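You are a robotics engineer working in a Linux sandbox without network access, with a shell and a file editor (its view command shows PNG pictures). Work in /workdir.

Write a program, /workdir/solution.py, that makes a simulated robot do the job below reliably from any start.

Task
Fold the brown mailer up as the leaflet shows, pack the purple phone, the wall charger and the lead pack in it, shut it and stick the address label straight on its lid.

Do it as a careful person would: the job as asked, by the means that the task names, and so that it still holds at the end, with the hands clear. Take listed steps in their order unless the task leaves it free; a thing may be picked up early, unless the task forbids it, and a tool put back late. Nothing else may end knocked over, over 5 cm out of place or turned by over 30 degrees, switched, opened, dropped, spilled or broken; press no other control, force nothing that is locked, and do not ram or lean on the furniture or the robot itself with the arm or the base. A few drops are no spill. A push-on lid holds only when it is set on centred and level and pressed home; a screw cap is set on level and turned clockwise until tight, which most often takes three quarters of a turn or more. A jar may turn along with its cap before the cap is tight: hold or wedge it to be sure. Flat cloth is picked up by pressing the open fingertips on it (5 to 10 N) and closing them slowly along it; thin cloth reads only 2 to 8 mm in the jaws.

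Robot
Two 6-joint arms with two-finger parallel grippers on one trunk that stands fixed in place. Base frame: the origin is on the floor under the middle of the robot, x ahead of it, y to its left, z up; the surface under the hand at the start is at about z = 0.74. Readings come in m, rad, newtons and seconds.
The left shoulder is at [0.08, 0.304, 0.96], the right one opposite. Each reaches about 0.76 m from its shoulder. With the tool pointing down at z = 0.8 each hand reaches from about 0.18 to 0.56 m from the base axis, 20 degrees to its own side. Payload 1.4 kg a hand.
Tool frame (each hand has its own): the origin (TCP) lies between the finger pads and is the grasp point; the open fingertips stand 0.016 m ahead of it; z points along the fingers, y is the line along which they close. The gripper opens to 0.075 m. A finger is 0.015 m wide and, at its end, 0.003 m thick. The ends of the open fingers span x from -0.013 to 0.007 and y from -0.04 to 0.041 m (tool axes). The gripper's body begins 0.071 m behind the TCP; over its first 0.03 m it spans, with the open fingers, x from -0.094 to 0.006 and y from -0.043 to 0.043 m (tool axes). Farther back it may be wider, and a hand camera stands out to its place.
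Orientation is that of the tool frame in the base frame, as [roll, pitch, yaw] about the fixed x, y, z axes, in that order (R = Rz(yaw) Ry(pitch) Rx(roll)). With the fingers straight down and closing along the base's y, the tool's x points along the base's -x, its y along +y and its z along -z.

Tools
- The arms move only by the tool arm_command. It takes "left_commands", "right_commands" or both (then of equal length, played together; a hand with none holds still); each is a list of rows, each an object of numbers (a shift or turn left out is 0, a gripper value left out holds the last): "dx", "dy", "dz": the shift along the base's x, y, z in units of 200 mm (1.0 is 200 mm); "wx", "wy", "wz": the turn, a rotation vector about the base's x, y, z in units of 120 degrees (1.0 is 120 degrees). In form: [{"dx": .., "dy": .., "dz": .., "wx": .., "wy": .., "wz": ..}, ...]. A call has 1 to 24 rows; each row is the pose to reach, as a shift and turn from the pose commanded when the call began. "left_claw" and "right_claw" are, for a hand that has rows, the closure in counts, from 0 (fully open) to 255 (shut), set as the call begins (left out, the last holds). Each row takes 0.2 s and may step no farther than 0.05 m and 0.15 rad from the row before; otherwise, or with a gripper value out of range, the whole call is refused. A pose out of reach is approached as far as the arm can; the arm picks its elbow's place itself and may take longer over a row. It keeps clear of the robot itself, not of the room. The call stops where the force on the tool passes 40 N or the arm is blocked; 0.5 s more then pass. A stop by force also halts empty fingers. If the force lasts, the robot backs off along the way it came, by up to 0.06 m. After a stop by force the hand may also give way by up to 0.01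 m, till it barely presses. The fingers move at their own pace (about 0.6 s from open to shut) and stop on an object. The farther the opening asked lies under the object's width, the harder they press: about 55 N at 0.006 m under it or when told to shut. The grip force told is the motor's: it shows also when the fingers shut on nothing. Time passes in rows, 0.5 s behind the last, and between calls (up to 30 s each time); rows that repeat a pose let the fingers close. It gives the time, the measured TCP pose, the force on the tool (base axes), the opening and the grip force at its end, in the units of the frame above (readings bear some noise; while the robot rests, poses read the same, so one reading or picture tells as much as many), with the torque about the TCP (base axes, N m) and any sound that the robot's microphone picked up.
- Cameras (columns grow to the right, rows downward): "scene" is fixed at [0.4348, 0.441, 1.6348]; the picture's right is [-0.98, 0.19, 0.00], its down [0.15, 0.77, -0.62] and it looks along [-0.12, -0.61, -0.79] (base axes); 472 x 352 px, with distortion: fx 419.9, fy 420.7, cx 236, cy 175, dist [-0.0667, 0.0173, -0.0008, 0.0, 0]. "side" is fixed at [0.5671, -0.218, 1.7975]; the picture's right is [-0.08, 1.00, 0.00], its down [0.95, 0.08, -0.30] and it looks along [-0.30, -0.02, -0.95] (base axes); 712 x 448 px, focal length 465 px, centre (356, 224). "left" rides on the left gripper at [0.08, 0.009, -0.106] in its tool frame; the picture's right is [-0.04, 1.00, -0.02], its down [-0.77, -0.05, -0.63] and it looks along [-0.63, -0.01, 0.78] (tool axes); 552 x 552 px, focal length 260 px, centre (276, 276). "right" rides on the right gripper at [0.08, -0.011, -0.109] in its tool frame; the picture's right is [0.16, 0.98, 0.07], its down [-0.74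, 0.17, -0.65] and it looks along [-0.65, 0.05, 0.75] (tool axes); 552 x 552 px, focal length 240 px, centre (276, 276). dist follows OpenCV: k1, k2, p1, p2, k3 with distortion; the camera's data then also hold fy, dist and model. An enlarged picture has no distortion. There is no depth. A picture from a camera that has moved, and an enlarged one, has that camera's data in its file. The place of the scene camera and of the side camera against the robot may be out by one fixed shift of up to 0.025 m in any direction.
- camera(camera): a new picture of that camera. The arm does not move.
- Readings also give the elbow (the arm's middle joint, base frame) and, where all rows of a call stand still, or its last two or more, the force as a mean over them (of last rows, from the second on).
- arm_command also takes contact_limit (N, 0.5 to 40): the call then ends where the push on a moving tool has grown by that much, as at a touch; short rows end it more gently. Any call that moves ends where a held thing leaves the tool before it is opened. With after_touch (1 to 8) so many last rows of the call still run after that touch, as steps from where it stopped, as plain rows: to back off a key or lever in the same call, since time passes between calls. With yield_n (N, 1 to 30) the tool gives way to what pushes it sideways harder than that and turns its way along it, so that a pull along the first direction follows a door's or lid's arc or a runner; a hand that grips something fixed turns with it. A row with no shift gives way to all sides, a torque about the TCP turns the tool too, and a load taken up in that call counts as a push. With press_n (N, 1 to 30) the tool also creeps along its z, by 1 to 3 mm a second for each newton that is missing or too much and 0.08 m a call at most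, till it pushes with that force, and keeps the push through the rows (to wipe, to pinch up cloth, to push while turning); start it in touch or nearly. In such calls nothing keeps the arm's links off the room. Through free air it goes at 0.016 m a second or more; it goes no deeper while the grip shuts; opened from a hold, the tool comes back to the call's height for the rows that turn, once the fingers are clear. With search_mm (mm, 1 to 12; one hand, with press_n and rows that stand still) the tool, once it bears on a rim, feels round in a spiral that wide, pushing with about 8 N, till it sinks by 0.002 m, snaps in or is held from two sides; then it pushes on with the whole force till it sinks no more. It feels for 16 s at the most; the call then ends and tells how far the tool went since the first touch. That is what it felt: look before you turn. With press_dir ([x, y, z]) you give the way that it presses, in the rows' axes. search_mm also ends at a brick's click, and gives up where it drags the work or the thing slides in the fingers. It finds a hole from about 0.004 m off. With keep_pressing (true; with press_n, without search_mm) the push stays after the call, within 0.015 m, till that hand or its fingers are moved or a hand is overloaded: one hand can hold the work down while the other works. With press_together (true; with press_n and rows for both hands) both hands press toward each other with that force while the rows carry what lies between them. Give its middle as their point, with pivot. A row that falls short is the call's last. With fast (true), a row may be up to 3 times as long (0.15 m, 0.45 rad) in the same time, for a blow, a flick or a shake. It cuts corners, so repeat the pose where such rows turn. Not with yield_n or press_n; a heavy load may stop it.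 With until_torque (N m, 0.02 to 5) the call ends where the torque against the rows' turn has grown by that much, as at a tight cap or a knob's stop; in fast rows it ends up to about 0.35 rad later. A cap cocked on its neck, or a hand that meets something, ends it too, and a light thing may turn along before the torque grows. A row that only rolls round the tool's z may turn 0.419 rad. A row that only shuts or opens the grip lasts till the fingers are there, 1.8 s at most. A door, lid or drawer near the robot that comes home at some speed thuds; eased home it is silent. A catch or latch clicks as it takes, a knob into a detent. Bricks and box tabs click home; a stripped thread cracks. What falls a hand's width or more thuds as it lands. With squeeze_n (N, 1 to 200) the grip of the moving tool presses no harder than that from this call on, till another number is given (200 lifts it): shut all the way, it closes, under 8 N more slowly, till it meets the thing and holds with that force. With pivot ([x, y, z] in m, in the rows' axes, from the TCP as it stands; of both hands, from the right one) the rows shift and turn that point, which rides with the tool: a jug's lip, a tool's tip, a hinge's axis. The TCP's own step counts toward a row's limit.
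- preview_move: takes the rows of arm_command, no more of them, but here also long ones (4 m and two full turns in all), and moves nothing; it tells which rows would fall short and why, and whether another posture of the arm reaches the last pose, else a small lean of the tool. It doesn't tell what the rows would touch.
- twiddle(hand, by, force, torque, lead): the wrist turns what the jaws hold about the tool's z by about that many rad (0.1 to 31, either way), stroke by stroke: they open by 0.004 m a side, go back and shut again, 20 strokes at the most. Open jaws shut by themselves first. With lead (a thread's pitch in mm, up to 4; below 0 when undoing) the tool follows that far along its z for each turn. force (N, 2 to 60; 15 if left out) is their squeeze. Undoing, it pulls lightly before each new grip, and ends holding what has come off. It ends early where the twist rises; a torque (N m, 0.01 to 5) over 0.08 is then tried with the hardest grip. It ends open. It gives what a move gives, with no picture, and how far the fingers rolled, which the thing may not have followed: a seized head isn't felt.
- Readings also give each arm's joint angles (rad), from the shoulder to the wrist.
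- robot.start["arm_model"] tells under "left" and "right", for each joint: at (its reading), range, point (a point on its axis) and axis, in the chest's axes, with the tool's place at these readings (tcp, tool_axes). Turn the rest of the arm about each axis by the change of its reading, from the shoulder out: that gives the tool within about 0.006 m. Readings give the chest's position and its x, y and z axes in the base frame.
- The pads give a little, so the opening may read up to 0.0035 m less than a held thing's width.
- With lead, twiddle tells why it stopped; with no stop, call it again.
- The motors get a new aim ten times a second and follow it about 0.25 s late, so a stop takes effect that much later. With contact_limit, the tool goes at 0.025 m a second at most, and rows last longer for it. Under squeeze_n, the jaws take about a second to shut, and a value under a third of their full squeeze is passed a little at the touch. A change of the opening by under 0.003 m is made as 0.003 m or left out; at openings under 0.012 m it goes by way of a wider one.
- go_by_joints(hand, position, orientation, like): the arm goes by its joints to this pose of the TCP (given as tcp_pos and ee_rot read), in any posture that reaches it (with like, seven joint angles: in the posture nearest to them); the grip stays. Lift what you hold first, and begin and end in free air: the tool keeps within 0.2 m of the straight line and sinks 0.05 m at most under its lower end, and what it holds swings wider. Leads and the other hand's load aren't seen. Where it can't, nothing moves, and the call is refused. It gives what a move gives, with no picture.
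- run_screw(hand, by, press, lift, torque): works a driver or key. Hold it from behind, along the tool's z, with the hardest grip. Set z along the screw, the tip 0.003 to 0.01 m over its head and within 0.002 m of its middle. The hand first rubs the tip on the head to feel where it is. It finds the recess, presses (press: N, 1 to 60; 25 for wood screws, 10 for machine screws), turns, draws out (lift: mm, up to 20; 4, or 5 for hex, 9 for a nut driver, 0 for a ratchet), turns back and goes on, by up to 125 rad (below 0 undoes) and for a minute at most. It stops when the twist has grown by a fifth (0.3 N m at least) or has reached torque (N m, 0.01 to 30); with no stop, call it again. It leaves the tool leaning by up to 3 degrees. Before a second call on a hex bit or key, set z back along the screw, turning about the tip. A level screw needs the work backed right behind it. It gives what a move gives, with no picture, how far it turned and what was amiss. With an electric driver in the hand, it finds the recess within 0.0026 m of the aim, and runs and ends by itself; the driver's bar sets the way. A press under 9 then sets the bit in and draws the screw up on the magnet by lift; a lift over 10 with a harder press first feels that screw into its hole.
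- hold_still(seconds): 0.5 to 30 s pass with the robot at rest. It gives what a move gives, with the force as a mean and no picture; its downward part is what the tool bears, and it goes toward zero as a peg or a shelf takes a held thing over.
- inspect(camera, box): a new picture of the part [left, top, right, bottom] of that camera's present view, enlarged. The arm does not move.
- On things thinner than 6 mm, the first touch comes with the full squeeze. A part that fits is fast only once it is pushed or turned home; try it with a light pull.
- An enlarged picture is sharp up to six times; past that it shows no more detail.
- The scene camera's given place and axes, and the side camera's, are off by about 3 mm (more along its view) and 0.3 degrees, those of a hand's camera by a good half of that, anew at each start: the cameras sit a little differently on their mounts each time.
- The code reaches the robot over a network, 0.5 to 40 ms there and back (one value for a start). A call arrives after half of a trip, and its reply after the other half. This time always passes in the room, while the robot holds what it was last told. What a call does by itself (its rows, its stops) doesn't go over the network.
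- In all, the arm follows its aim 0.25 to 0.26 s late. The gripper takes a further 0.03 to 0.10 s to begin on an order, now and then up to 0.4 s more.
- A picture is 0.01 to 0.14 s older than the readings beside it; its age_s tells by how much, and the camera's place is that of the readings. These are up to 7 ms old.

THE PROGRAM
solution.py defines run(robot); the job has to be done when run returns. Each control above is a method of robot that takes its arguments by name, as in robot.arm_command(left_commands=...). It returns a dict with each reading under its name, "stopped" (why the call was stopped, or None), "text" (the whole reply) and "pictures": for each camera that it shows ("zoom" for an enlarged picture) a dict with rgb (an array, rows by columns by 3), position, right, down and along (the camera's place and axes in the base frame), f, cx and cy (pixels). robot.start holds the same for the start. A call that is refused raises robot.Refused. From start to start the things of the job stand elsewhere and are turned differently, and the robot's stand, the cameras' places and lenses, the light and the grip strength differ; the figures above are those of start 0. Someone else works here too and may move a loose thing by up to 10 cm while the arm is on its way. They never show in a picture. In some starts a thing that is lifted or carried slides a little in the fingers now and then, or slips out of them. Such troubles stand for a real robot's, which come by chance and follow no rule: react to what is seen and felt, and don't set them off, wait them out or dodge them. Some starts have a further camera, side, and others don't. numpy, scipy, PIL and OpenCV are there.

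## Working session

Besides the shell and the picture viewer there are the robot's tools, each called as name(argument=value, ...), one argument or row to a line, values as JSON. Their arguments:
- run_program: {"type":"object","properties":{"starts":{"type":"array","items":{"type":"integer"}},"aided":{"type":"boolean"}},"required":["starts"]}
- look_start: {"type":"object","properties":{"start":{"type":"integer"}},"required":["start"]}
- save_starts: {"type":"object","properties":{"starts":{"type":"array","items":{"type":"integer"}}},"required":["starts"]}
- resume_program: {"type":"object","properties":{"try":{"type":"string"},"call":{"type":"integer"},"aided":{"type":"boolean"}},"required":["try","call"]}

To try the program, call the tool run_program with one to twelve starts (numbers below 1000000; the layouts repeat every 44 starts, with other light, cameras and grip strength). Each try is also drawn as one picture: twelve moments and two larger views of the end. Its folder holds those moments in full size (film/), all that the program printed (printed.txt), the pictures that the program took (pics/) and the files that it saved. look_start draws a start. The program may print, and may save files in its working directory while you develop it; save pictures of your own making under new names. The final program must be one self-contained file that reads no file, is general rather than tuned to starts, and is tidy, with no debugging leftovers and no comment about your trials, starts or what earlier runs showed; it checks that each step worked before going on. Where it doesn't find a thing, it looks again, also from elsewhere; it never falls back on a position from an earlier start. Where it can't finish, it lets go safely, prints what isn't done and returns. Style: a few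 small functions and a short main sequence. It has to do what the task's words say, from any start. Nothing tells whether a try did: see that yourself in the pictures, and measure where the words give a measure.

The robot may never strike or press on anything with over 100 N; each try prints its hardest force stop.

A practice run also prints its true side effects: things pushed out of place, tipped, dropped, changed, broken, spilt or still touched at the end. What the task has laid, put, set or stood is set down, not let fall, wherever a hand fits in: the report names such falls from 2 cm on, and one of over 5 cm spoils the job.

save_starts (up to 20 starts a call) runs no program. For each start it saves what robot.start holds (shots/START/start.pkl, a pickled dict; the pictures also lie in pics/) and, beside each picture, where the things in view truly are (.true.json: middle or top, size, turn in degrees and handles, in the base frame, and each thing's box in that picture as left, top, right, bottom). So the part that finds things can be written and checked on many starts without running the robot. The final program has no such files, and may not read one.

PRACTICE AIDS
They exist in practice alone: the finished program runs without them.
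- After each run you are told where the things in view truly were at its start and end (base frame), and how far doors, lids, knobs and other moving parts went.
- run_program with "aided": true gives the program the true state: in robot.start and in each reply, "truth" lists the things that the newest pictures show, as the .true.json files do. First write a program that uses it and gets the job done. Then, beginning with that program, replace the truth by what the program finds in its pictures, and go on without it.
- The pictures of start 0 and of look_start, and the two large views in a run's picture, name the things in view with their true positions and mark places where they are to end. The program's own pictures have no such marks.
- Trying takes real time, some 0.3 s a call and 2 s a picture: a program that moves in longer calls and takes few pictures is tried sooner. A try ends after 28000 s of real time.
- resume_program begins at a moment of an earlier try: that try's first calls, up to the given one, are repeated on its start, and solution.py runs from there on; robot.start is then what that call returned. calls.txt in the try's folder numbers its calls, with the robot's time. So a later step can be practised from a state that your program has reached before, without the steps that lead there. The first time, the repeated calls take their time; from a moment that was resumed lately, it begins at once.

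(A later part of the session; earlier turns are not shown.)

run_program(
  starts=[440,450,453,459,461,462,468,469,470,476,477,482],
  aided=true,
)

```text
start 440: the program ran to its end; ended at 1174 s after 850 calls; force stops 1, the hardest at 40 N; side effects: none; picture: runs/124_start440/film.png
truly, at the start (base frame, m): brown mailer middle [0.249, -0.142, 0.733], turned -99.0 degrees; purple phone middle [0.326, 0.041, 0.741], turned -117.0 degrees; brown mailer inside top [0.253, -0.143, 0.734], turned -99.0 degrees; wall charger middle [0.565, -0.019, 0.74], turned 119.0 degrees; lead pack middle [0.619, -0.162, 0.74], turned 68.0 degrees; address label middle [0.164, -0.503, 0.807], turned -114.0 degrees; brown mailer left wall top middle [0.274, 0.011, 0.733], turned to 0.0 degrees (shut 90.0, open 0.0); brown mailer right back ear middle [0.314, -0.268, 0.733], turned to 0.0 degrees (shut 90.0, open 0.0); brown mailer left outer wall middle [0.269, -0.022, 0.733], turned to -0.0 degrees (shut 90.0, open 0.0); brown mailer left inner wall middle [0.279, 0.043, 0.733], turned to 0.0 degrees (shut 90.0, open 0.0); brown mailer left front ear middle [0.183, -0.017, 0.733], turned to -0.0 degrees (shut 90.0, open 0.0); brown mailer right lid wing middle [0.403, -0.275, 0.733], turned to 0.0 degrees (shut 90.0, open 0.0); brown mailer right outer wall middle [0.229, -0.263, 0.733], turned to -0.0 degrees (shut 90.0, open 0.0); brown mailer right wall top middle [0.223, -0.296, 0.733], turned to -0.0 degrees (shut 90.0, open 0.0); brown mailer left back ear middle [0.351, -0.045, 0.733], turned to 0.0 degrees (shut 90.0, open 0.0); brown mailer right inner wall middle [0.218, -0.328, 0.733], turned to -0.0 degrees (shut 90.0, open 0.0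)
truly, at the end (base frame, m): brown mailer middle [0.368, -0.03, 0.733], turned -73.0 degrees; purple phone middle [0.307, -0.395, 0.739], turned -68.0 degrees; brown mailer inside top [0.372, -0.029, 0.734], turned -73.0 degrees; wall charger middle [0.359, -0.005, 0.742], turned 77.0 degrees; lead pack middle [0.421, -0.309, 0.74], turned -39.0 degrees; address label middle [0.164, -0.503, 0.807], turned -114.0 degrees; brown mailer left lid wing middle [0.422, 0.098, 0.846], turned to 0.0 degrees (shut 90.0, open 0.0); brown mailer right front ear middle [0.346, -0.155, 0.762], turned to -1.0 degrees (shut 90.0, open 0.0); brown mailer left wall top middle [0.329, 0.094, 0.784], turned to 26.9 degrees (shut 90.0, open 0.0); brown mailer left inner wall middle [0.338, 0.067, 0.795], turned to 85.1 degrees (shut 90.0, open 0.0); brown mailer right lid wing middle [0.486, -0.104, 0.846], turned to -1.5 degrees (shut 90.0, open 0.0); brown mailer left outer wall middle [0.335, 0.075, 0.757], turned to 51.2 degrees (shut 90.0, open 0.0); brown mailer tuck flap middle [0.476, 0.004, 0.924], turned to 0.4 degrees (shut 90.0, open 0.0); brown mailer right inner wall middle [0.425, -0.209, 0.735], turned to 1.0 degrees (shut 90.0, open 0.0); brown mailer left back ear middle [0.379, 0.069, 0.768], turned to 84.0 degrees (shut 90.0, open 0.0); brown mailer right wall top middle [0.415, -0.178, 0.734], turned to 1.0 degrees (shut 90.0, open 0.0)
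truly, parts that move: brown mailer left wall top turns from 90 (shut) to 0 (open) degrees: 0 at the start, -0.7 to 95.9 on the way, 26.9 at the end; brown mailer right back ear turns from 90 (shut) to 0 (open) degrees: 0 at the start, -2.8 to 7.5 on the way, 1.7 at the end; brown mailer left outer wall turns from 90 (shut) to 0 (open) degrees: -0 at the start, -0.6 to 90.7 on the way, 51.2 at the end; brown mailer left inner wall turns from 90 (shut) to 0 (open) degrees: 0 at the start, 0 to 148.1 on the way, 85.1 at the end; brown mailer left front ear turns from 90 (shut) to 0 (open) degrees: -0 at the start, -14.1 to 152.6 on the way, 87 at the end; brown mailer right lid wing turns from 90 (shut) to 0 (open) degrees: 0 at the start, -13.2 to 1.5 on the way, -1.5 at the end; brown mailer right outer wall turns from 90 (shut) to 0 (open) degrees: -0 at the start, -0 to 1.9 on the way, 0.6 at the end; brown mailer right wall top turns from 90 (shut) to 0 (open) degrees: -0 at the start, -0.1 to 2.1 on the way, 1 at the end

start 450: the program ran to its end; ended at 994 s after 708 calls; force stops 2, the hardest at 40 N; side effects: none; picture: runs/124_start450/film.png
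truly, at the start (base frame, m): brown mailer middle [0.32, 0.075, 0.751], turned -48.0 degrees; purple phone middle [0.35, 0.418, 0.757], turned 109.0 degrees; brown mailer inside top [0.323, 0.078, 0.752], turned -48.0 degrees; wall charger middle [0.212, 0.356, 0.758], turned -58.0 degrees; lead pack middle [0.545, 0.36, 0.758], turned -84.0 degrees; address label middle [0.38, -0.252, 0.825], turned -74.0 degrees; brown mailer front wall middle [0.256, 0.016, 0.751], turned to 0.0 degrees (shut 90.0, open 0.0); brown mailer right front ear middle [0.334, -0.066, 0.751], turned to -0.0 degrees (shut 90.0, open 0.0); brown mailer left lid wing middle [0.378, 0.27, 0.751], turned to 0.0 degrees (shut 90.0, open 0.0); brown mailer left front ear middle [0.181, 0.101, 0.751], turned to -0.0 degrees (shut 90.0, open 0.0); brown mailer right outer wall middle [0.403, -0.015, 0.751], turned to -0.0 degrees (shut 90.0, open 0.0); brown mailer left outer wall middle [0.238, 0.165, 0.751], turned to -0.0 degrees (shut 90.0, open 0.0); brown mailer left back ear middle [0.307, 0.216, 0.751], turned to 0.0 degrees (shut 90.0, open 0.0); brown mailer right wall top middle [0.425, -0.04, 0.751], turned to 0.0 degrees (shut 90.0, open 0.0); brown mailer back wall middle [0.385, 0.134, 0.751], turned to -0.0 degrees (shut 90.0, open 0.0); brown mailer left wall top middle [0.216, 0.19, 0.751], turned to 0.0 degrees (shut 90.0, open 0.0)
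truly, at the end (base frame, m): brown mailer middle [0.344, 0.058, 0.751], turned -81.0 degrees; purple phone middle [0.346, 0.061, 0.759], turned 9.0 degrees; brown mailer inside top [0.348, 0.059, 0.752], turned -81.0 degrees; wall charger middle [0.212, 0.356, 0.758], turned -58.0 degrees; lead pack middle [0.346, 0.061, 0.775], turned -80.0 degrees; address label middle [0.38, -0.252, 0.825], turned -74.0 degrees; brown mailer left lid wing middle [0.395, 0.174, 0.868], turned to 1.2 degrees (shut 90.0, open 0.0); brown mailer tuck flap middle [0.43, 0.073, 0.947], turned to 0.0 degrees (shut 90.0, open 0.0); brown mailer left wall top middle [0.33, 0.146, 0.813], turned to 89.5 degrees (shut 90.0, open 0.0); brown mailer lid middle [0.412, 0.07, 0.866], turned to -12.0 degrees (shut 90.0, open 0.0); brown mailer left outer wall middle [0.329, 0.148, 0.782], turned to 89.6 degrees (shut 90.0, open 0.0); brown mailer left inner wall middle [0.33, 0.143, 0.782], turned to 90.5 degrees (shut 90.0, open 0.0); brown mailer left front ear middle [0.298, 0.14, 0.781], turned to 89.5 degrees (shut 90.0, open 0.0); brown mailer left back ear middle [0.361, 0.151, 0.781], turned to 89.5 degrees (shut 90.0, open 0.0); label feeder middle [0.418, -0.241, 0.787], turned -74.0 degrees; brown mailer right lid wing middle [0.43, -0.035, 0.867], turned to -0.7 degrees (shut 90.0, open 0.0)
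truly, parts that move: brown mailer front wall turns from 90 (shut) to 0 (open) degrees: 0 at the start, 0 to 148.5 on the way, 89.1 at the end; brown mailer right front ear turns from 90 (shut) to 0 (open) degrees: -0 at the start, -16.8 to 154.8 on the way, 89.5 at the end; brown mailer left lid wing turns from 90 (shut) to 0 (open) degrees: 0 at the start, 0 to 5.4 on the way, 1.2 at the end; brown mailer left front ear turns from 90 (shut) to 0 (open) degrees: -0 at the start, -16.8 to 154.2 on the way, 89.5 at the end; brown mailer right outer wall turns from 90 (shut) to 0 (open) degrees: -0 at the start, -1.1 to 90.4 on the way, 89.6 at the end; brown mailer left outer wall turns from 90 (shut) to 0 (open) degrees: -0 at the start, -0 to 90.4 on the way, 89.6 at the end; brown mailer left back ear turns from 90 (shut) to 0 (open) degrees: 0 at the start, -26.5 to 145.8 on the way, 89.5 at the end; brown mailer right wall top turns from 90 (shut) to 0 (open) degrees: 0 at the start, -0.1 to 102.4 on the way, 88.6 at the end

start 453: the program ran to its end; ended at 1233 s after 913 calls; force stops 0; side effects: none; picture: runs/124_start453/film.png
truly, at the start (base frame, m): brown mailer middle [0.354, 0.026, 0.743], turned -102.0 degrees; purple phone middle [0.264, 0.221, 0.75], turned -90.0 degrees; brown mailer inside top [0.358, 0.025, 0.744], turned -102.0 degrees; wall charger middle [0.579, 0.225, 0.75], turned -28.0 degrees; lead pack middle [0.51, 0.142, 0.752], turned 92.0 degrees; address label middle [0.239, -0.412, 0.817], turned -72.0 degrees; brown mailer right outer wall middle [0.329, -0.094, 0.743], turned to -0.0 degrees (shut 90.0, open 0.0); brown mailer right wall top middle [0.322, -0.126, 0.743], turned to -0.0 degrees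 (shut 90.0, open 0.0); brown mailer right inner wall middle [0.315, -0.158, 0.743], turned to -0.0 degrees (shut 90.0, open 0.0); brown mailer right front ear middle [0.247, -0.068, 0.743], turned to -0.0 degrees (shut 90.0, open 0.0); brown mailer right back ear middle [0.414, -0.102, 0.743], turned to 0.0 degrees (shut 90.0, open 0.0); brown mailer front wall middle [0.269, 0.043, 0.743], turned to 0.0 degrees (shut 90.0, open 0.0); brown mailer back wall middle [0.439, 0.008, 0.743], turned to -0.0 degrees (shut 90.0, open 0.0); brown mailer right lid wing middle [0.503, -0.113, 0.743], turned to 0.0 degrees (shut 90.0, open 0.0); brown mailer lid middle [0.523, -0.01, 0.743], turned to 0.0 degrees (shut 90.0, open 0.0); brown mailer left outer wall middle [0.379, 0.145, 0.743], turned to 0.0 degrees (shut 90.0, open 0.0)
truly, at the end (base frame, m): brown mailer middle [0.389, 0.005, 0.743], turned -85.0 degrees; purple phone middle [0.379, -0.001, 0.752], turned 7.0 degrees; brown mailer inside top [0.393, 0.005, 0.744], turned -85.0 degrees; wall charger middle [0.379, 0.014, 0.783], turned 97.0 degrees; lead pack middle [0.379, 0.007, 0.767], turned 95.0 degrees; address label middle [0.391, -0.027, 0.804], turned -81.0 degrees; label feeder middle [0.278, -0.4, 0.78], turned -72.0 degrees; blue phone plug middle [0.296, -0.543, 0.746], turned -99.0 degrees; blue lead middle [0.185, -0.553, 0.744]; blue usb plug middle [0.287, -0.599, 0.747], turned -99.0 degrees; black banana plug middle [0.279, -0.656, 0.748], turned -99.0 degrees; brown mailer left wall top middle [0.381, 0.093, 0.805], turned to 89.8 degrees (shut 90.0, open 0.0); brown mailer right wall top middle [0.397, -0.083, 0.805], turned to 87.2 degrees (shut 90.0, open 0.0); brown mailer left front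 ear middle [0.349, 0.09, 0.773], turned to 89.5 degrees (shut 90.0, open 0.0); brown mailer left outer wall middle [0.381, 0.096, 0.774], turned to 89.6 degrees (shut 90.0, open 0.0); brown mailer left inner wall middle [0.381, 0.091, 0.775], turned to 90.4 degrees (shut 90.0, open 0.0)
truly, parts that move: brown mailer right outer wall turns from 90 (shut) to 0 (open) degrees: -0 at the start, -0 to 90.4 on the way, 89.6 at the end; brown mailer right wall top turns from 90 (shut) to 0 (open) degrees: -0 at the start, -0 to 103.7 on the way, 87.2 at the end; brown mailer right inner wall turns from 90 (shut) to 0 (open) degrees: -0 at the start, -0.1 to 105.5 on the way, 92.7 at the end; brown mailer right front ear turns from 90 (shut) to 0 (open) degrees: -0 at the start, -10.4 to 153.6 on the way, 89.5 at the end; brown mailer right back ear turns from 90 (shut) to 0 (open) degrees: 0 at the start, -5.1 to 150.5 on the way, 89.5 at the end; brown mailer front wall turns from 90 (shut) to 0 (open) degrees: 0 at the start, 0 to 145.9 on the way, 89.3 at the end; brown mailer back wall turns from 90 (shut) to 0 (open) degrees: -0 at the start, -1.6 to 147.9 on the way, 91.1 at the end; brown mailer right lid wing turns from 90 (shut) to 0 (open) degrees: 0 at the start, -0.8 to 161.8 on the way, 94 at the end

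start 459: the program ran to its end; ended at 1081 s after 799 calls; force stops 0; side effects: none; picture: runs/124_start459/film.png
truly, at the start (base frame, m): brown mailer middle [0.309, 0.024, 0.747], turned -78.0 degrees; purple phone middle [0.239, 0.296, 0.753], turned 164.0 degrees; brown mailer inside top [0.313, 0.025, 0.748], turned -78.0 degrees; wall charger middle [0.534, 0.355, 0.754], turned 12.0 degrees; lead pack middle [0.352, 0.325, 0.754], turned -103.0 degrees; address label middle [0.48, -0.188, 0.821], turned -82.0 degrees; brown mailer front wall middle [0.224, 0.006, 0.747], turned to 0.0 degrees (shut 90.0, open 0.0); brown mailer right front ear middle [0.248, -0.104, 0.747], turned to -0.0 degrees (shut 90.0, open 0.0); brown mailer right outer wall middle [0.333, -0.096, 0.747], turned to -0.0 degrees (shut 90.0, open 0.0); brown mailer back wall middle [0.394, 0.041, 0.747], turned to -0.0 degrees (shut 90.0, open 0.0); brown mailer left inner wall middle [0.271, 0.208, 0.747], turned to 0.0 degrees (shut 90.0, open 0.0); brown mailer left front ear middle [0.202, 0.117, 0.747], turned to -0.0 degrees (shut 90.0, open 0.0); brown mailer right wall top middle [0.34, -0.128, 0.747], turned to 0.0 degrees (shut 90.0, open 0.0); brown mailer left outer wall middle [0.284, 0.143, 0.747], turned to -0.0 degrees (shut 90.0, open 0.0); brown mailer left wall top middle [0.278, 0.176, 0.747], turned to 0.0 degrees (shut 90.0, open 0.0); brown mailer right back ear middle [0.415, -0.07, 0.747], turned to 0.0 degrees (shut 90.0, open 0.0)
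truly, at the end (base frame, m): brown mailer middle [0.379, 0.021, 0.747], turned -90.0 degrees; purple phone middle [0.376, 0.028, 0.755], turned -4.0 degrees; brown mailer inside top [0.383, 0.021, 0.748], turned -90.0 degrees; wall charger middle [0.375, 0.02, 0.787], turned -95.0 degrees; lead pack middle [0.376, 0.03, 0.771], turned -93.0 degrees; address label middle [0.378, -0.008, 0.808], turned -90.0 degrees; blue lead middle [0.379, -0.475, 0.748]; blue phone plug middle [0.483, -0.436, 0.75], turned -84.0 degrees; black lead middle [0.39, -0.589, 0.748]; blue usb plug middle [0.49, -0.491, 0.75], turned -84.0 degrees; black banana plug middle [0.498, -0.549, 0.751], turned -84.0 degrees; brown mailer left wall top middle [0.379, 0.11, 0.809], turned to 88.0 degrees (shut 90.0, open 0.0); brown mailer left front ear middle [0.347, 0.109, 0.777], turned to 89.5 degrees (shut 90.0, open 0.0); brown mailer left outer wall middle [0.379, 0.112, 0.778], turned to 89.6 degrees (shut 90.0, open 0.0); brown mailer left lid wing middle [0.378, 0.103, 0.784], turned to 89.9 degrees (shut 90.0, open 0.0); brown mailer left inner wall middle [0.379, 0.107, 0.779], turned to 92.1 degrees (shut 90.0, open 0.0)
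truly, parts that move: brown mailer front wall turns from 90 (shut) to 0 (open) degrees: 0 at the start, 0 to 148 on the way, 89.3 at the end; brown mailer right front ear turns from 90 (shut) to 0 (open) degrees: -0 at the start, -14.8 to 154.7 on the way, 89.5 at the end; brown mailer right outer wall turns from 90 (shut) to 0 (open) degrees: -0 at the start, -0 to 90.4 on the way, 89.6 at the end; brown mailer back wall turns from 90 (shut) to 0 (open) degrees: -0 at the start, -1.7 to 148 on the way, 91.1 at the end; brown mailer left inner wall turns from 90 (shut) to 0 (open) degrees: 0 at the start, 0 to 105.9 on the way, 92.1 at the end; brown mailer left front ear turns from 90 (shut) to 0 (open) degrees: -0 at the start, -14.8 to 152.3 on the way, 89.5 at the end; brown mailer right wall top turns from 90 (shut) to 0 (open) degrees: 0 at the start, 0 to 103.9 on the way, 87.4 at the end; brown mailer left outer wall turns from 90 (shut) to 0 (open) degrees: -0 at the start, -0.1 to 90.4 on the way, 89.6 at the end

start 461: the program ran to its end; ended at 1430 s after 992 calls; force stops 4, the hardest at 51 N; side effects: none; picture: runs/124_start461/film.png
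truly, at the start (base frame, m): brown mailer middle [0.3, 0.0, 0.751], turned -57.0 degrees; purple phone middle [0.22, 0.259, 0.757], turned -78.0 degrees; brown mailer inside top [0.303, 0.003, 0.752], turned -57.0 degrees; wall charger middle [0.346, 0.237, 0.758], turned -103.0 degrees; lead pack middle [0.432, 0.189, 0.76], turned -127.0 degrees; address label middle [0.418, -0.315, 0.825], turned -73.0 degrees; brown mailer front wall middle [0.227, -0.047, 0.751], turned to 0.0 degrees (shut 90.0, open 0.0); brown mailer left lid wing middle [0.389, 0.184, 0.751], turned to 0.0 degrees (shut 90.0, open 0.0); brown mailer left back ear middle [0.31, 0.142, 0.751], turned to 0.0 degrees (shut 90.0, open 0.0); brown mailer right front ear middle [0.29, -0.141, 0.751], turned to -0.0 degrees (shut 90.0, open 0.0); brown mailer right outer wall middle [0.366, -0.102, 0.751], turned to -0.0 degrees (shut 90.0, open 0.0); brown mailer right wall top middle [0.384, -0.13, 0.751], turned to -0.0 degrees (shut 90.0, open 0.0); brown mailer left wall top middle [0.216, 0.131, 0.751], turned to -0.0 degrees (shut 90.0, open 0.0); brown mailer left outer wall middle [0.234, 0.103, 0.751], turned to 0.0 degrees (shut 90.0, open 0.0); brown mailer left inner wall middle [0.198, 0.158, 0.751], turned to -0.0 degrees (shut 90.0, open 0.0); brown mailer lid middle [0.445, 0.094, 0.751], turned to -0.0 degrees (shut 90.0, open 0.0)
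truly, at the end (base frame, m): brown mailer middle [0.404, 0.052, 0.751], turned -95.0 degrees; purple phone middle [0.39, 0.047, 0.759], turned 174.0 degrees; brown mailer inside top [0.408, 0.051, 0.752], turned -95.0 degrees; wall charger middle [0.391, 0.057, 0.791], turned 84.0 degrees; lead pack middle [0.39, 0.05, 0.775], turned 84.0 degrees; address label middle [0.403, 0.024, 0.812], turned -94.0 degrees; blue phone plug middle [0.306, -0.518, 0.754], turned -94.0 degrees; label feeder middle [0.457, -0.304, 0.787], turned -73.0 degrees; blue usb plug middle [0.302, -0.573, 0.754], turned -94.0 degrees; blue lead middle [0.197, -0.537, 0.752]; black banana plug middle [0.3, -0.631, 0.755], turned -94.0 degrees; brown mailer left wall top middle [0.412, 0.14, 0.813], turned to 89.2 degrees (shut 90.0, open 0.0); brown mailer left front ear middle [0.38, 0.143, 0.781], turned to 89.5 degrees (shut 90.0, open 0.0); brown mailer left outer wall middle [0.412, 0.142, 0.782], turned to 89.6 degrees (shut 90.0, open 0.0); brown mailer left inner wall middle [0.411, 0.137, 0.782], turned to 90.1 degrees (shut 90.0, open 0.0); brown mailer left lid wing middle [0.41, 0.13, 0.788], turned to 100.3 degrees (shut 90.0, open 0.0)
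truly, parts that move: brown mailer front wall turns from 90 (shut) to 0 (open) degrees: 0 at the start, 0 to 151.8 on the way, 89.2 at the end; brown mailer left lid wing turns from 90 (shut) to 0 (open) degrees: 0 at the start, 0 to 169.6 on the way, 100.3 at the end; brown mailer left back ear turns from 90 (shut) to 0 (open) degrees: 0 at the start, -26.4 to 145.3 on the way, 89.5 at the end; brown mailer right front ear turns from 90 (shut) to 0 (open) degrees: -0 at the start, -24.3 to 150.5 on the way, 89.5 at the end; brown mailer right outer wall turns from 90 (shut) to 0 (open) degrees: -0 at the start, -0 to 90.4 on the way, 89.6 at the end; brown mailer right wall top turns from 90 (shut) to 0 (open) degrees: -0 at the start, -0 to 103.6 on the way, 88.4 at the end; brown mailer left wall top turns from 90 (shut) to 0 (open) degrees: -0 at the start, -0.1 to 103.7 on the way, 89.2 at the end; brown mailer left outer wall turns from 90 (shut) to 0 (open) degrees: 0 at the start, -0.4 to 90.4 on the way, 89.6 at the end

start 462: the program ran to its end; ended at 1018 s after 738 calls; force stops 0; side effects: none; picture: runs/124_start462/film.png
truly, at the start (base frame, m): brown mailer middle [0.385, 0.024, 0.744], turned -105.0 degrees; purple phone middle [0.669, 0.196, 0.75], turned -150.0 degrees; brown mailer inside top [0.389, 0.023, 0.745], turned -105.0 degrees; wall charger middle [0.442, 0.306, 0.751], turned -124.0 degrees; lead pack middle [0.569, 0.192, 0.751], turned 22.0 degrees; address label middle [0.599, -0.267, 0.818], turned -59.0 degrees; brown mailer right front ear middle [0.273, -0.063, 0.744], turned to -0.0 degrees (shut 90.0, open 0.0); brown mailer right wall top middle [0.344, -0.126, 0.744], turned to 0.0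 degrees (shut 90.0, open 0.0); brown mailer right outer wall middle [0.353, -0.094, 0.744], turned to -0.0 degrees (shut 90.0, open 0.0); brown mailer right inner wall middle [0.336, -0.158, 0.744], turned to 0.0 degrees (shut 90.0, open 0.0); brown mailer left front ear middle [0.333, 0.156, 0.744], turned to -0.0 degrees (shut 90.0, open 0.0); brown mailer front wall middle [0.302, 0.047, 0.744], turned to 0.0 degrees (shut 90.0, open 0.0); brown mailer left outer wall middle [0.418, 0.141, 0.744], turned to -0.0 degrees (shut 90.0, open 0.0); brown mailer left wall top middle [0.427, 0.174, 0.744], turned to 0.0 degrees (shut 90.0, open 0.0); brown mailer left inner wall middle [0.435, 0.205, 0.744], turned to 0.0 degrees (shut 90.0, open 0.0); brown mailer right back ear middle [0.438, -0.108, 0.744], turned to 0.0 degrees (shut 90.0, open 0.0)
truly, at the end (base frame, m): brown mailer middle [0.377, 0.014, 0.744], turned -90.0 degrees; purple phone middle [0.361, 0.015, 0.752], turned 178.0 degrees; brown mailer inside top [0.381, 0.014, 0.745], turned -90.0 degrees; wall charger middle [0.363, 0.023, 0.784], turned 89.0 degrees; lead pack middle [0.363, 0.014, 0.768], turned -92.0 degrees; address label middle [0.375, -0.015, 0.805], turned -89.0 degrees; blue lead middle [0.372, -0.493, 0.745]; blue phone plug middle [0.481, -0.469, 0.747], turned -92.0 degrees; blue usb plug middle [0.479, -0.525, 0.747], turned -92.0 degrees; black lead middle [0.367, -0.607, 0.745]; black banana plug middle [0.479, -0.583, 0.748], turned -92.0 degrees; brown mailer left wall top middle [0.376, 0.103, 0.806], turned to 83.3 degrees (shut 90.0, open 0.0); brown mailer left front ear middle [0.345, 0.103, 0.773], turned to 89.5 degrees (shut 90.0, open 0.0); brown mailer right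 wall top middle [0.377, -0.074, 0.806], turned to 87.2 degrees (shut 90.0, open 0.0); brown mailer left outer wall middle [0.376, 0.105, 0.775], turned to 89.6 degrees (shut 90.0, open 0.0); brown mailer left inner wall middle [0.376, 0.1, 0.776], turned to 96.0 degrees (shut 90.0, open 0.0)
truly, parts that move: brown mailer right front ear turns from 90 (shut) to 0 (open) degrees: -0 at the start, -14.1 to 152 on the way, 89.5 at the end; brown mailer right wall top turns from 90 (shut) to 0 (open) degrees: 0 at the start, 0 to 104 on the way, 87.2 at the end; brown mailer right outer wall turns from 90 (shut) to 0 (open) degrees: -0 at the start, -0 to 90.4 on the way, 89.6 at the end; brown mailer right inner wall turns from 90 (shut) to 0 (open) degrees: 0 at the start, -0.1 to 97 on the way, 92.6 at the end; brown mailer left front ear turns from 90 (shut) to 0 (open) degrees: -0 at the start, -14.1 to 152 on the way, 89.5 at the end; brown mailer front wall turns from 90 (shut) to 0 (open) degrees: 0 at the start, 0 to 147.7 on the way, 89.2 at the end; brown mailer left outer wall turns from 90 (shut) to 0 (open) degrees: -0 at the start, -0.4 to 90.4 on the way, 89.6 at the end; brown mailer left wall top turns from 90 (shut) to 0 (open) degrees: 0 at the start, 0 to 103.1 on the way, 83.3 at the end

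start 468: the program ran to its end; ended at 1021 s after 722 calls; force stops 0; side effects: none; picture: runs/124_start468/film.png
truly, at the start (base frame, m): brown mailer middle [0.398, -0.09, 0.733], turned -102.0 degrees; purple phone middle [0.427, 0.166, 0.74], turned -95.0 degrees; brown mailer inside top [0.401, -0.091, 0.734], turned -102.0 degrees; wall charger middle [0.632, -0.057, 0.742], turned -125.0 degrees; lead pack middle [0.578, 0.115, 0.74], turned 8.0 degrees; address label middle [0.556, -0.518, 0.807], turned -89.0 degrees; brown mailer right outer wall middle [0.373, -0.209, 0.733], turned to -0.0 degrees (shut 90.0, open 0.0); brown mailer right front ear middle [0.291, -0.184, 0.733], turned to -0.0 degrees (shut 90.0, open 0.0); brown mailer right wall top middle [0.366, -0.242, 0.733], turned to -0.0 degrees (shut 90.0, open 0.0); brown mailer right inner wall middle [0.36, -0.274, 0.733], turned to -0.0 degrees (shut 90.0, open 0.0); brown mailer right back ear middle [0.458, -0.218, 0.733], turned to -0.0 degrees (shut 90.0, open 0.0); brown mailer front wall middle [0.313, -0.073, 0.733], turned to 0.0 degrees (shut 90.0, open 0.0); brown mailer back wall middle [0.483, -0.108, 0.733], turned to -0.0 degrees (shut 90.0, open 0.0); brown mailer right lid wing middle [0.547, -0.229, 0.733], turned to 0.0 degrees (shut 90.0, open 0.0); brown mailer left front ear middle [0.337, 0.038, 0.733], turned to -0.0 degrees (shut 90.0, open 0.0); brown mailer left outer wall middle [0.422, 0.03, 0.733], turned to 0.0 degrees (shut 90.0, open 0.0)
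truly, at the end (base frame, m): brown mailer middle [0.41, -0.001, 0.733], turned -97.0 degrees; purple phone middle [0.402, -0.008, 0.742], turned 176.0 degrees; brown mailer inside top [0.414, -0.001, 0.734], turned -97.0 degrees; wall charger middle [0.403, -0.016, 0.773], turned -94.0 degrees; lead pack middle [0.4, -0.01, 0.757], turned -93.0 degrees; address label middle [0.405, -0.028, 0.794], turned -96.0 degrees; blue lead middle [0.281, -0.638, 0.734]; blue phone plug middle [0.392, -0.633, 0.736], turned -102.0 degrees; brown mailer right wall top middle [0.398, -0.089, 0.795], turned to 87.3 degrees (shut 90.0, open 0.0); brown mailer left wall top middle [0.421, 0.087, 0.795], turned to 88.3 degrees (shut 90.0, open 0.0); brown mailer right front ear middle [0.367, -0.084, 0.763], turned to 89.5 degrees (shut 90.0, open 0.0); brown mailer left front ear middle [0.39, 0.091, 0.763], turned to 89.5 degrees (shut 90.0, open 0.0); blue usb plug middle [0.381, -0.687, 0.737], turned -102.0 degrees; brown mailer right outer wall middle [0.398, -0.091, 0.764], turned to 89.6 degrees (shut 90.0, open 0.0); brown mailer right lid wing middle [0.399, -0.083, 0.77], turned to 88.4 degrees (shut 90.0, open 0.0); label feeder middle [0.597, -0.517, 0.77], turned -89.0 degrees
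truly, parts that move: brown mailer right outer wall turns from 90 (shut) to 0 (open) degrees: -0 at the start, -0 to 90.4 on the way, 89.6 at the end; brown mailer right front ear turns from 90 (shut) to 0 (open) degrees: -0 at the start, -18.6 to 151 on the way, 89.5 at the end; brown mailer right wall top turns from 90 (shut) to 0 (open) degrees: -0 at the start, -0 to 104 on the way, 87.3 at the end; brown mailer right inner wall turns from 90 (shut) to 0 (open) degrees: -0 at the start, -0 to 107.7 on the way, 92.7 at the end; brown mailer right back ear turns from 90 (shut) to 0 (open) degrees: -0 at the start, -5.8 to 153.2 on the way, 89.5 at the end; brown mailer front wall turns from 90 (shut) to 0 (open) degrees: 0 at the start, 0 to 149.3 on the way, 89.2 at the end; brown mailer back wall turns from 90 (shut) to 0 (open) degrees: -0 at the start, -0.8 to 148.3 on the way, 91.2 at the end; brown mailer right lid wing turns from 90 (shut) to 0 (open) degrees: 0 at the start, -8.6 to 151.6 on the way, 88.4 at the end

start 469: the program ran to its end; ended at 774 s after 500 calls; force stops 2, the hardest at 40 N; side effects: none; picture: runs/124_start469/film.png
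truly, at the start (base frame, m): brown mailer middle [0.406, -0.023, 0.743], turned -71.0 degrees; purple phone middle [0.64, 0.074, 0.751], turned 92.0 degrees; brown mailer inside top [0.41, -0.022, 0.744], turned -71.0 degrees; wall charger middle [0.532, 0.124, 0.752], turned -97.0 degrees; lead pack middle [0.465, 0.206, 0.75], turned 163.0 degrees; address label middle [0.493, -0.39, 0.817], turned -111.0 degrees; brown mailer right front ear middle [0.363, -0.158, 0.743], turned to -0.0 degrees (shut 90.0, open 0.0); brown mailer right outer wall middle [0.446, -0.139, 0.743], turned to -0.0 degrees (shut 90.0, open 0.0); brown mailer right wall top middle [0.457, -0.17, 0.743], turned to -0.0 degrees (shut 90.0, open 0.0); brown mailer right inner wall middle [0.468, -0.201, 0.743], turned to -0.0 degrees (shut 90.0, open 0.0); brown mailer front wall middle [0.324, -0.052, 0.743], turned to 0.0 degrees (shut 90.0, open 0.0); brown mailer right back ear middle [0.524, -0.102, 0.743], turned to 0.0 degrees (shut 90.0, open 0.0); brown mailer back wall middle [0.488, 0.005, 0.743], turned to -0.0 degrees (shut 90.0, open 0.0); brown mailer left front ear middle [0.288, 0.055, 0.743], turned to -0.0 degrees (shut 90.0, open 0.0); brown mailer left outer wall middle [0.366, 0.092, 0.743], turned to 0.0 degrees (shut 90.0, open 0.0); label feeder middle [0.531, -0.405, 0.779], turned -111.0 degrees
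truly, at the end (base frame, m): brown mailer middle [0.344, -0.179, 0.798], turned -66.0 degrees; purple phone middle [0.549, 0.237, 0.749], turned 77.0 degrees; brown mailer inside top [0.345, -0.178, 0.794], turned -66.0 degrees; wall charger middle [0.371, 0.295, 0.75], turned 167.0 degrees; lead pack middle [0.272, -0.3, 0.75], turned 106.0 degrees; address label middle [0.493, -0.39, 0.817], turned -111.0 degrees; brown mailer front wall middle [0.364, -0.17, 0.859], turned to 88.8 degrees (shut 90.0, open 0.0); brown mailer right front ear middle [0.402, -0.251, 0.834], turned to 87.7 degrees (shut 90.0, open 0.0); brown mailer left front ear middle [0.331, -0.088, 0.834], turned to 89.5 degrees (shut 90.0, open 0.0); brown mailer right outer wall middle [0.41, -0.271, 0.802], turned to 49.9 degrees (shut 90.0, open 0.0); brown mailer right inner wall middle [0.444, -0.246, 0.808], turned to 47.0 degrees (shut 90.0, open 0.0); brown mailer right wall top middle [0.441, -0.278, 0.806], turned to 57.5 degrees (shut 90.0, open 0.0); brown mailer left inner wall middle [0.338, -0.087, 0.803], turned to 92.5 degrees (shut 90.0, open 0.0); brown mailer left outer wall middle [0.336, -0.083, 0.803], turned to 89.6 degrees (shut 90.0, open 0.0); brown mailer right back ear middle [0.412, -0.247, 0.771], turned to 86.7 degrees (shut 90.0, open 0.0); brown mailer left wall top middle [0.365, -0.073, 0.808], turned to 87.3 degrees (shut 90.0, open 0.0)
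truly, parts that move: brown mailer right front ear turns from 90 (shut) to 0 (open) degrees: -0 at the start, -16.8 to 153.9 on the way, 87.7 at the end; brown mailer right outer wall turns from 90 (shut) to 0 (open) degrees: -0 at the start, -0 to 90.4 on the way, 49.9 at the end; brown mailer right wall top turns from 90 (shut) to 0 (open) degrees: -0 at the start, -0 to 103.8 on the way, 57.5 at the end; brown mailer right inner wall turns from 90 (shut) to 0 (open) degrees: -0 at the start, -0.1 to 85.9 on the way, 47 at the end; brown mailer front wall turns from 90 (shut) to 0 (open) degrees: 0 at the start, 0 to 148.6 on the way, 88.8 at the end; brown mailer right back ear turns from 90 (shut) to 0 (open) degrees: 0 at the start, -5.2 to 151.2 on the way, 86.7 at the end; brown mailer back wall turns from 90 (shut) to 0 (open) degrees: -0 at the start, -1.3 to 147.9 on the way, 87.5 at the end; brown mailer left front ear turns from 90 (shut) to 0 (open) degrees: -0 at the start, -16.8 to 153.2 on the way, 89.5 at the end

start 470: the program ran to its end; ended at 1023 s after 721 calls; force stops 0; side effects: none; picture: runs/124_start470/film.png
truly, at the start (base frame, m): brown mailer middle [0.235, 0.097, 0.74], turned -80.0 degrees; purple phone middle [0.491, 0.331, 0.746], turned -79.0 degrees; brown mailer inside top [0.239, 0.098, 0.741], turned -80.0 degrees; wall charger middle [0.25, 0.412, 0.747], turned 158.0 degrees; lead pack middle [0.392, 0.44, 0.747], turned 106.0 degrees; address label middle [0.402, -0.199, 0.814], turned -60.0 degrees; brown mailer right outer wall middle [0.256, -0.023, 0.74], turned to -0.0 degrees (shut 90.0, open 0.0); brown mailer right back ear middle [0.339, 0.001, 0.74], turned to 0.0 degrees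 (shut 90.0, open 0.0); brown mailer right wall top middle [0.262, -0.056, 0.74], turned to 0.0 degrees (shut 90.0, open 0.0); brown mailer right inner wall middle [0.268, -0.088, 0.74], turned to 0.0 degrees (shut 90.0, open 0.0); brown mailer back wall middle [0.321, 0.112, 0.74], turned to -0.0 degrees (shut 90.0, open 0.0); brown mailer right front ear middle [0.171, -0.029, 0.74], turned to -0.0 degrees (shut 90.0, open 0.0); brown mailer front wall middle [0.15, 0.082, 0.74], turned to -0.0 degrees (shut 90.0, open 0.0); brown mailer right lid wing middle [0.425, 0.023, 0.74], turned to 0.0 degrees (shut 90.0, open 0.0); brown mailer left back ear middle [0.3, 0.223, 0.74], turned to 0.0 degrees (shut 90.0, open 0.0); brown mailer lid middle [0.406, 0.127, 0.74], turned to -0.0 degrees (shut 90.0, open 0.0)
truly, at the end (base frame, m): brown mailer middle [0.378, 0.148, 0.74], turned -99.0 degrees; purple phone middle [0.469, 0.44, 0.746], turned -169.0 degrees; brown mailer inside top [0.382, 0.147, 0.741], turned -99.0 degrees; wall charger middle [0.25, 0.412, 0.747], turned 157.0 degrees; lead pack middle [0.378, 0.463, 0.747], turned -77.0 degrees; address label middle [0.399, -0.2, 0.814], turned -56.0 degrees; brown mailer tuck flap middle [0.467, 0.134, 0.935], turned to -0.8 degrees (shut 90.0, open 0.0); brown mailer left lid wing middle [0.465, 0.241, 0.856], turned to -1.0 degrees (shut 90.0, open 0.0); brown mailer left wall top middle [0.391, 0.236, 0.802], turned to 94.3 degrees (shut 90.0, open 0.0); brown mailer lid middle [0.448, 0.137, 0.855], turned to -11.8 degrees (shut 90.0, open 0.0); brown mailer left front ear middle [0.361, 0.24, 0.769], turned to 89.5 degrees (shut 90.0, open 0.0); brown mailer left outer wall middle [0.392, 0.238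, 0.771], turned to 89.6 degrees (shut 90.0, open 0.0); brown mailer left inner wall middle [0.391, 0.233, 0.771], turned to 86.0 degrees (shut 90.0, open 0.0); brown mailer front wall middle [0.323, 0.156, 0.77], turned to 91.0 degrees (shut 90.0, open 0.0); brown mailer left back ear middle [0.423, 0.23, 0.77], turned to 89.5 degrees (shut 90.0, open 0.0); label feeder middle [0.432, -0.177, 0.776], turned -56.0 degrees
truly, parts that move: brown mailer right outer wall turns from 90 (shut) to 0 (open) degrees: -0 at the start, -0 to 1.9 on the way, -0 at the end; brown mailer right back ear turns from 90 (shut) to 0 (open) degrees: 0 at the start, -10.7 to 150.2 on the way, 84.7 at the end; brown mailer right wall top turns from 90 (shut) to 0 (open) degrees: 0 at the start, -0.1 to 2.6 on the way, 0 at the end; brown mailer right inner wall turns from 90 (shut) to 0 (open) degrees: 0 at the start, -0.1 to 2.1 on the way, 0.1 at the end; brown mailer back wall turns from 90 (shut) to 0 (open) degrees: -0 at the start, -0.3 to 147.8 on the way, 88.3 at the end; brown mailer right front ear turns from 90 (shut) to 0 (open) degrees: -0 at the start, -10.9 to 152.9 on the way, 87 at the end; brown mailer front wall turns from 90 (shut) to 0 (open) degrees: -0 at the start, -0 to 146.2 on the way, 91 at the end; brown mailer right lid wing turns from 90 (shut) to 0 (open) degrees: 0 at the start, -12.3 to 1.3 on the way, -0.8 at the end

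start 476: the program ran to its end; ended at 986 s after 737 calls; force stops 0; side effects: none; picture: runs/124_start476/film.png
truly, at the start (base frame, m): brown mailer middle [0.339, 0.063, 0.744], turned -93.0 degrees; purple phone middle [0.337, 0.286, 0.752], turned 51.0 degrees; brown mailer inside top [0.343, 0.063, 0.745], turned -93.0 degrees; wall charger middle [0.552, 0.179, 0.753], turned -111.0 degrees; lead pack middle [0.536, 0.271, 0.751], turned -167.0 degrees; address label middle [0.505, -0.342, 0.818], turned -60.0 degrees; brown mailer right front ear middle [0.249, -0.046, 0.744], turned to -0.0 degrees (shut 90.0, open 0.0); brown mailer right outer wall middle [0.334, -0.059, 0.744], turned to -0.0 degrees (shut 90.0, open 0.0); brown mailer right wall top middle [0.332, -0.092, 0.744], turned to -0.0 degrees (shut 90.0, open 0.0); brown mailer right inner wall middle [0.331, -0.125, 0.744], turned to -0.0 degrees (shut 90.0, open 0.0); brown mailer front wall middle [0.253, 0.067, 0.744], turned to 0.0 degrees (shut 90.0, open 0.0); brown mailer left front ear middle [0.259, 0.18, 0.744], turned to -0.0 degrees (shut 90.0, open 0.0); brown mailer right back ear middle [0.42, -0.054, 0.744], turned to -0.0 degrees (shut 90.0, open 0.0); brown mailer left outer wall middle [0.345, 0.185, 0.744], turned to 0.0 degrees (shut 90.0, open 0.0); brown mailer left wall top middle [0.346, 0.218, 0.744], turned to -0.0 degrees (shut 90.0, open 0.0); brown mailer left inner wall middle [0.348, 0.251, 0.744], turned to -0.0 degrees (shut 90.0, open 0.0)
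truly, at the end (base frame, m): brown mailer middle [0.391, -0.007, 0.744], turned -88.0 degrees; purple phone middle [0.37, 0.0, 0.753], turned -1.0 degrees; brown mailer inside top [0.395, -0.007, 0.745], turned -88.0 degrees; wall charger middle [0.371, -0.009, 0.784], turned -92.0 degrees; lead pack middle [0.371, -0.001, 0.768], turned 90.0 degrees; address label middle [0.391, -0.038, 0.805], turned -93.0 degrees; blue lead middle [0.348, -0.508, 0.745]; blue phone plug middle [0.455, -0.478, 0.747], turned -89.0 degrees; blue usb plug middle [0.456, -0.534, 0.748], turned -89.0 degrees; black lead middle [0.349, -0.623, 0.745]; label feeder middle [0.54, -0.322, 0.781], turned -60.0 degrees; black banana plug middle [0.459, -0.592, 0.749], turned -89.0 degrees; brown mailer right wall top middle [0.394, -0.096, 0.806], turned to 87.5 degrees (shut 90.0, open 0.0); brown mailer left wall top middle [0.387, 0.082, 0.806], turned to 87.8 degrees (shut 90.0, open 0.0); brown mailer right front ear middle [0.363, -0.097, 0.774], turned to 89.5 degrees (shut 90.0, open 0.0); black banana plug middle [0.461, -0.648, 0.749], turned -89.0 degrees
truly, parts that move: brown mailer right front ear turns from 90 (shut) to 0 (open) degrees: -0 at the start, -13.9 to 151.6 on the way, 89.5 at the end; brown mailer right outer wall turns from 90 (shut) to 0 (open) degrees: -0 at the start, -0 to 90.4 on the way, 89.6 at the end; brown mailer right wall top turns from 90 (shut) to 0 (open) degrees: -0 at the start, -0 to 102.9 on the way, 87.5 at the end; brown mailer right inner wall turns from 90 (shut) to 0 (open) degrees: -0 at the start, -0.1 to 95.5 on the way, 92.3 at the end; brown mailer front wall turns from 90 (shut) to 0 (open) degrees: 0 at the start, 0 to 147.6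 on the way, 89.2 at the end; brown mailer left front ear turns from 90 (shut) to 0 (open) degrees: -0 at the start, -13.9 to 150.6 on the way, 89.5 at the end; brown mailer right back ear turns from 90 (shut) to 0 (open) degrees: -0 at the start, -4.8 to 154.3 on the way, 89.5 at the end; brown mailer left outer wall turns from 90 (shut) to 0 (open) degrees: 0 at the start, -0.2 to 90.4 on the way, 89.6 at the end

start 477: the program ran to its end; ended at 802 s after 593 calls; force stops 0; side effects: none; picture: runs/124_start477/film.png
truly, at the start (base frame, m): brown mailer middle [0.421, 0.079, 0.74], turned -91.0 degrees; purple phone middle [0.384, 0.261, 0.748], turned 135.0 degrees; brown mailer inside top [0.425, 0.079, 0.741], turned -91.0 degrees; wall charger middle [0.563, 0.22, 0.748], turned 109.0 degrees; lead pack middle [0.622, 0.122, 0.749], turned -2.0 degrees; address label middle [0.566, -0.338, 0.814], turned -122.0 degrees; brown mailer left front ear middle [0.337, 0.194, 0.74], turned to -0.0 degrees (shut 90.0, open 0.0); brown mailer right front ear middle [0.334, -0.033, 0.74], turned to -0.0 degrees (shut 90.0, open 0.0); brown mailer left wall top middle [0.423, 0.235, 0.74], turned to 0.0 degrees (shut 90.0, open 0.0); brown mailer left outer wall middle [0.422, 0.201, 0.74], turned to -0.0 degrees (shut 90.0, open 0.0); brown mailer left inner wall middle [0.423, 0.267, 0.74], turned to 0.0 degrees (shut 90.0, open 0.0); brown mailer right wall top middle [0.419, -0.076, 0.74], turned to -0.0 degrees (shut 90.0, open 0.0); brown mailer front wall middle [0.334, 0.08, 0.74], turned to 0.0 degrees (shut 90.0, open 0.0); brown mailer right outer wall middle [0.419, -0.043, 0.74], turned to -0.0 degrees (shut 90.0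, open 0.0); brown mailer right inner wall middle [0.418, -0.109, 0.74], turned to -0.0 degrees (shut 90.0, open 0.0); brown mailer left back ear middle [0.508, 0.191, 0.74], turned to 0.0 degrees (shut 90.0, open 0.0)
truly, at the end (base frame, m): brown mailer middle [0.391, -0.037, 0.74], turned -72.0 degrees; purple phone middle [0.558, 0.293, 0.746], turned 83.0 degrees; brown mailer inside top [0.395, -0.036, 0.741], turned -72.0 degrees; wall charger middle [0.318, -0.26, 0.747], turned 112.0 degrees; lead pack middle [0.38, 0.318, 0.747], turned -8.0 degrees; address label middle [0.566, -0.338, 0.814], turned -122.0 degrees; brown mailer left lid wing middle [0.438, 0.089, 0.855], turned to -3.5 degrees (shut 90.0, open 0.0); brown mailer right front ear middle [0.368, -0.163, 0.769], turned to -1.2 degrees (shut 90.0, open 0.0); brown mailer right lid wing middle [0.501, -0.113, 0.855], turned to 0.4 degrees (shut 90.0, open 0.0); brown mailer left wall top middle [0.352, 0.086, 0.791], turned to 36.9 degrees (shut 90.0, open 0.0); brown mailer left inner wall middle [0.36, 0.06, 0.806], turned to 67.4 degrees (shut 90.0, open 0.0); brown mailer tuck flap middle [0.484, -0.007, 0.935], turned to 0.0 degrees (shut 90.0, open 0.0); brown mailer front wall middle [0.334, -0.055, 0.77], turned to 81.5 degrees (shut 90.0, open 0.0); brown mailer right inner wall middle [0.448, -0.216, 0.742], turned to 1.2 degrees (shut 90.0, open 0.0); brown mailer right wall top middle [0.438, -0.185, 0.74], turned to 1.1 degrees (shut 90.0, open 0.0); brown mailer left outer wall middle [0.358, 0.068, 0.764], turned to 51.5 degrees (shut 90.0, open 0.0)
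truly, parts that move: brown mailer left front ear turns from 90 (shut) to 0 (open) degrees: -0 at the start, -6.5 to 149.1 on the way, 85.4 at the end; brown mailer right front ear turns from 90 (shut) to 0 (open) degrees: -0 at the start, -6.5 to -0 on the way, -1.2 at the end; brown mailer left wall top turns from 90 (shut) to 0 (open) degrees: 0 at the start, 0 to 69.3 on the way, 36.9 at the end; brown mailer left outer wall turns from 90 (shut) to 0 (open) degrees: -0 at the start, -1.6 to 91.1 on the way, 51.5 at the end; brown mailer left inner wall turns from 90 (shut) to 0 (open) degrees: 0 at the start, 0 to 115.5 on the way, 67.4 at the end; brown mailer right wall top turns from 90 (shut) to 0 (open) degrees: -0 at the start, -0 to 2.5 on the way, 1.1 at the end; brown mailer front wall turns from 90 (shut) to 0 (open) degrees: 0 at the start, 0 to 142.3 on the way, 81.5 at the end; brown mailer right outer wall turns from 90 (shut) to 0 (open) degrees: -0 at the start, -0 to 1.9 on the way, 0.3 at the end

start 482: the program ran to its end; ended at 2456 s after 1841 calls; force stops 1, the hardest at 40 N; side effects: none; picture: runs/124_start482/film.png
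truly, at the start (base frame, m): brown mailer middle [0.379, 0.008, 0.738], turned -62.0 degrees; purple phone middle [0.366, 0.273, 0.744], turned 111.0 degrees; brown mailer inside top [0.383, 0.01, 0.739], turned -62.0 degrees; wall charger middle [0.463, 0.242, 0.745], turned -93.0 degrees; lead pack middle [0.609, 0.137, 0.747], turned -30.0 degrees; address label middle [0.364, -0.298, 0.812], turned -116.0 degrees; brown mailer front wall middle [0.303, -0.033, 0.738], turned to 0.0 degrees (shut 90.0, open 0.0); brown mailer left wall top middle [0.306, 0.145, 0.738], turned to 0.0 degrees (shut 90.0, open 0.0); brown mailer left inner wall middle [0.29, 0.174, 0.738], turned to 0.0 degrees (shut 90.0, open 0.0); brown mailer right front ear middle [0.357, -0.132, 0.738], turned to -0.0 degrees (shut 90.0, open 0.0); brown mailer left back ear middle [0.401, 0.148, 0.738], turned to 0.0 degrees (shut 90.0, open 0.0); brown mailer left outer wall middle [0.322, 0.116, 0.738], turned to -0.0 degrees (shut 90.0, open 0.0); brown mailer right outer wall middle [0.437, -0.1, 0.738], turned to -0.0 degrees (shut 90.0, open 0.0); brown mailer left lid wing middle [0.483, 0.183, 0.738], turned to 0.0 degrees (shut 90.0, open 0.0); brown mailer right wall top middle [0.452, -0.129, 0.738], turned to 0.0 degrees (shut 90.0, open 0.0); brown mailer left front ear middle [0.25, 0.068, 0.738], turned to -0.0 degrees (shut 90.0, open 0.0)
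truly, at the end (base frame, m): brown mailer middle [0.333, 0.014, 0.738], turned -86.0 degrees; purple phone middle [0.332, 0.009, 0.746], turned 7.0 degrees; brown mailer inside top [0.337, 0.014, 0.739], turned -86.0 degrees; wall charger middle [0.341, -0.004, 0.778], turned -83.0 degrees; lead pack middle [0.327, 0.017, 0.762], turned 97.0 degrees; address label middle [0.364, -0.298, 0.812], turned -116.0 degrees; brown mailer left lid wing middle [0.36, 0.114, 0.855], turned to 48.6 degrees (shut 90.0, open 0.0); brown mailer right lid wing middle [0.374, -0.082, 0.855], turned to 48.2 degrees (shut 90.0, open 0.0); brown mailer tuck flap middle [0.38, 0.017, 0.937], turned to -0.9 degrees (shut 90.0, open 0.0); brown mailer left wall top middle [0.327, 0.102, 0.8], turned to 90.0 degrees (shut 90.0, open 0.0); label feeder middle [0.401, -0.316, 0.774], turned -116.0 degrees; brown mailer right wall top middle [0.339, -0.075, 0.8], turned to 86.9 degrees (shut 90.0, open 0.0); brown mailer left outer wall middle [0.327, 0.104, 0.769], turned to 89.6 degrees (shut 90.0, open 0.0); brown mailer left front ear middle [0.295, 0.1, 0.768], turned to 89.5 degrees (shut 90.0, open 0.0); brown mailer left inner wall middle [0.327, 0.1, 0.77], turned to 90.3 degrees (shut 90.0, open 0.0); brown mailer lid middle [0.384, 0.017, 0.855], turned to 2.1 degrees (shut 90.0, open 0.0)
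truly, parts that move: brown mailer front wall turns from 90 (shut) to 0 (open) degrees: 0 at the start, 0 to 148.6 on the way, 89.5 at the end; brown mailer left wall top turns from 90 (shut) to 0 (open) degrees: 0 at the start, -0.1 to 102.4 on the way, 90 at the end; brown mailer left inner wall turns from 90 (shut) to 0 (open) degrees: 0 at the start, 0 to 108.1 on the way, 90.3 at the end; brown mailer right front ear turns from 90 (shut) to 0 (open) degrees: -0 at the start, -17.1 to 155 on the way, 89.5 at the end; brown mailer left back ear turns from 90 (shut) to 0 (open) degrees: 0 at the start, -25.5 to 147.2 on the way, 89.5 at the end; brown mailer left outer wall turns from 90 (shut) to 0 (open) degrees: -0 at the start, -0.3 to 90.5 on the way, 89.6 at the end; brown mailer right outer wall turns from 90 (shut) to 0 (open) degrees: -0 at the start, -0 to 90.4 on the way, 89.6 at the end; brown mailer left lid wing turns from 90 (shut) to 0 (open) degrees: 0 at the start, 0 to 88.3 on the way, 48.6 at the end
```

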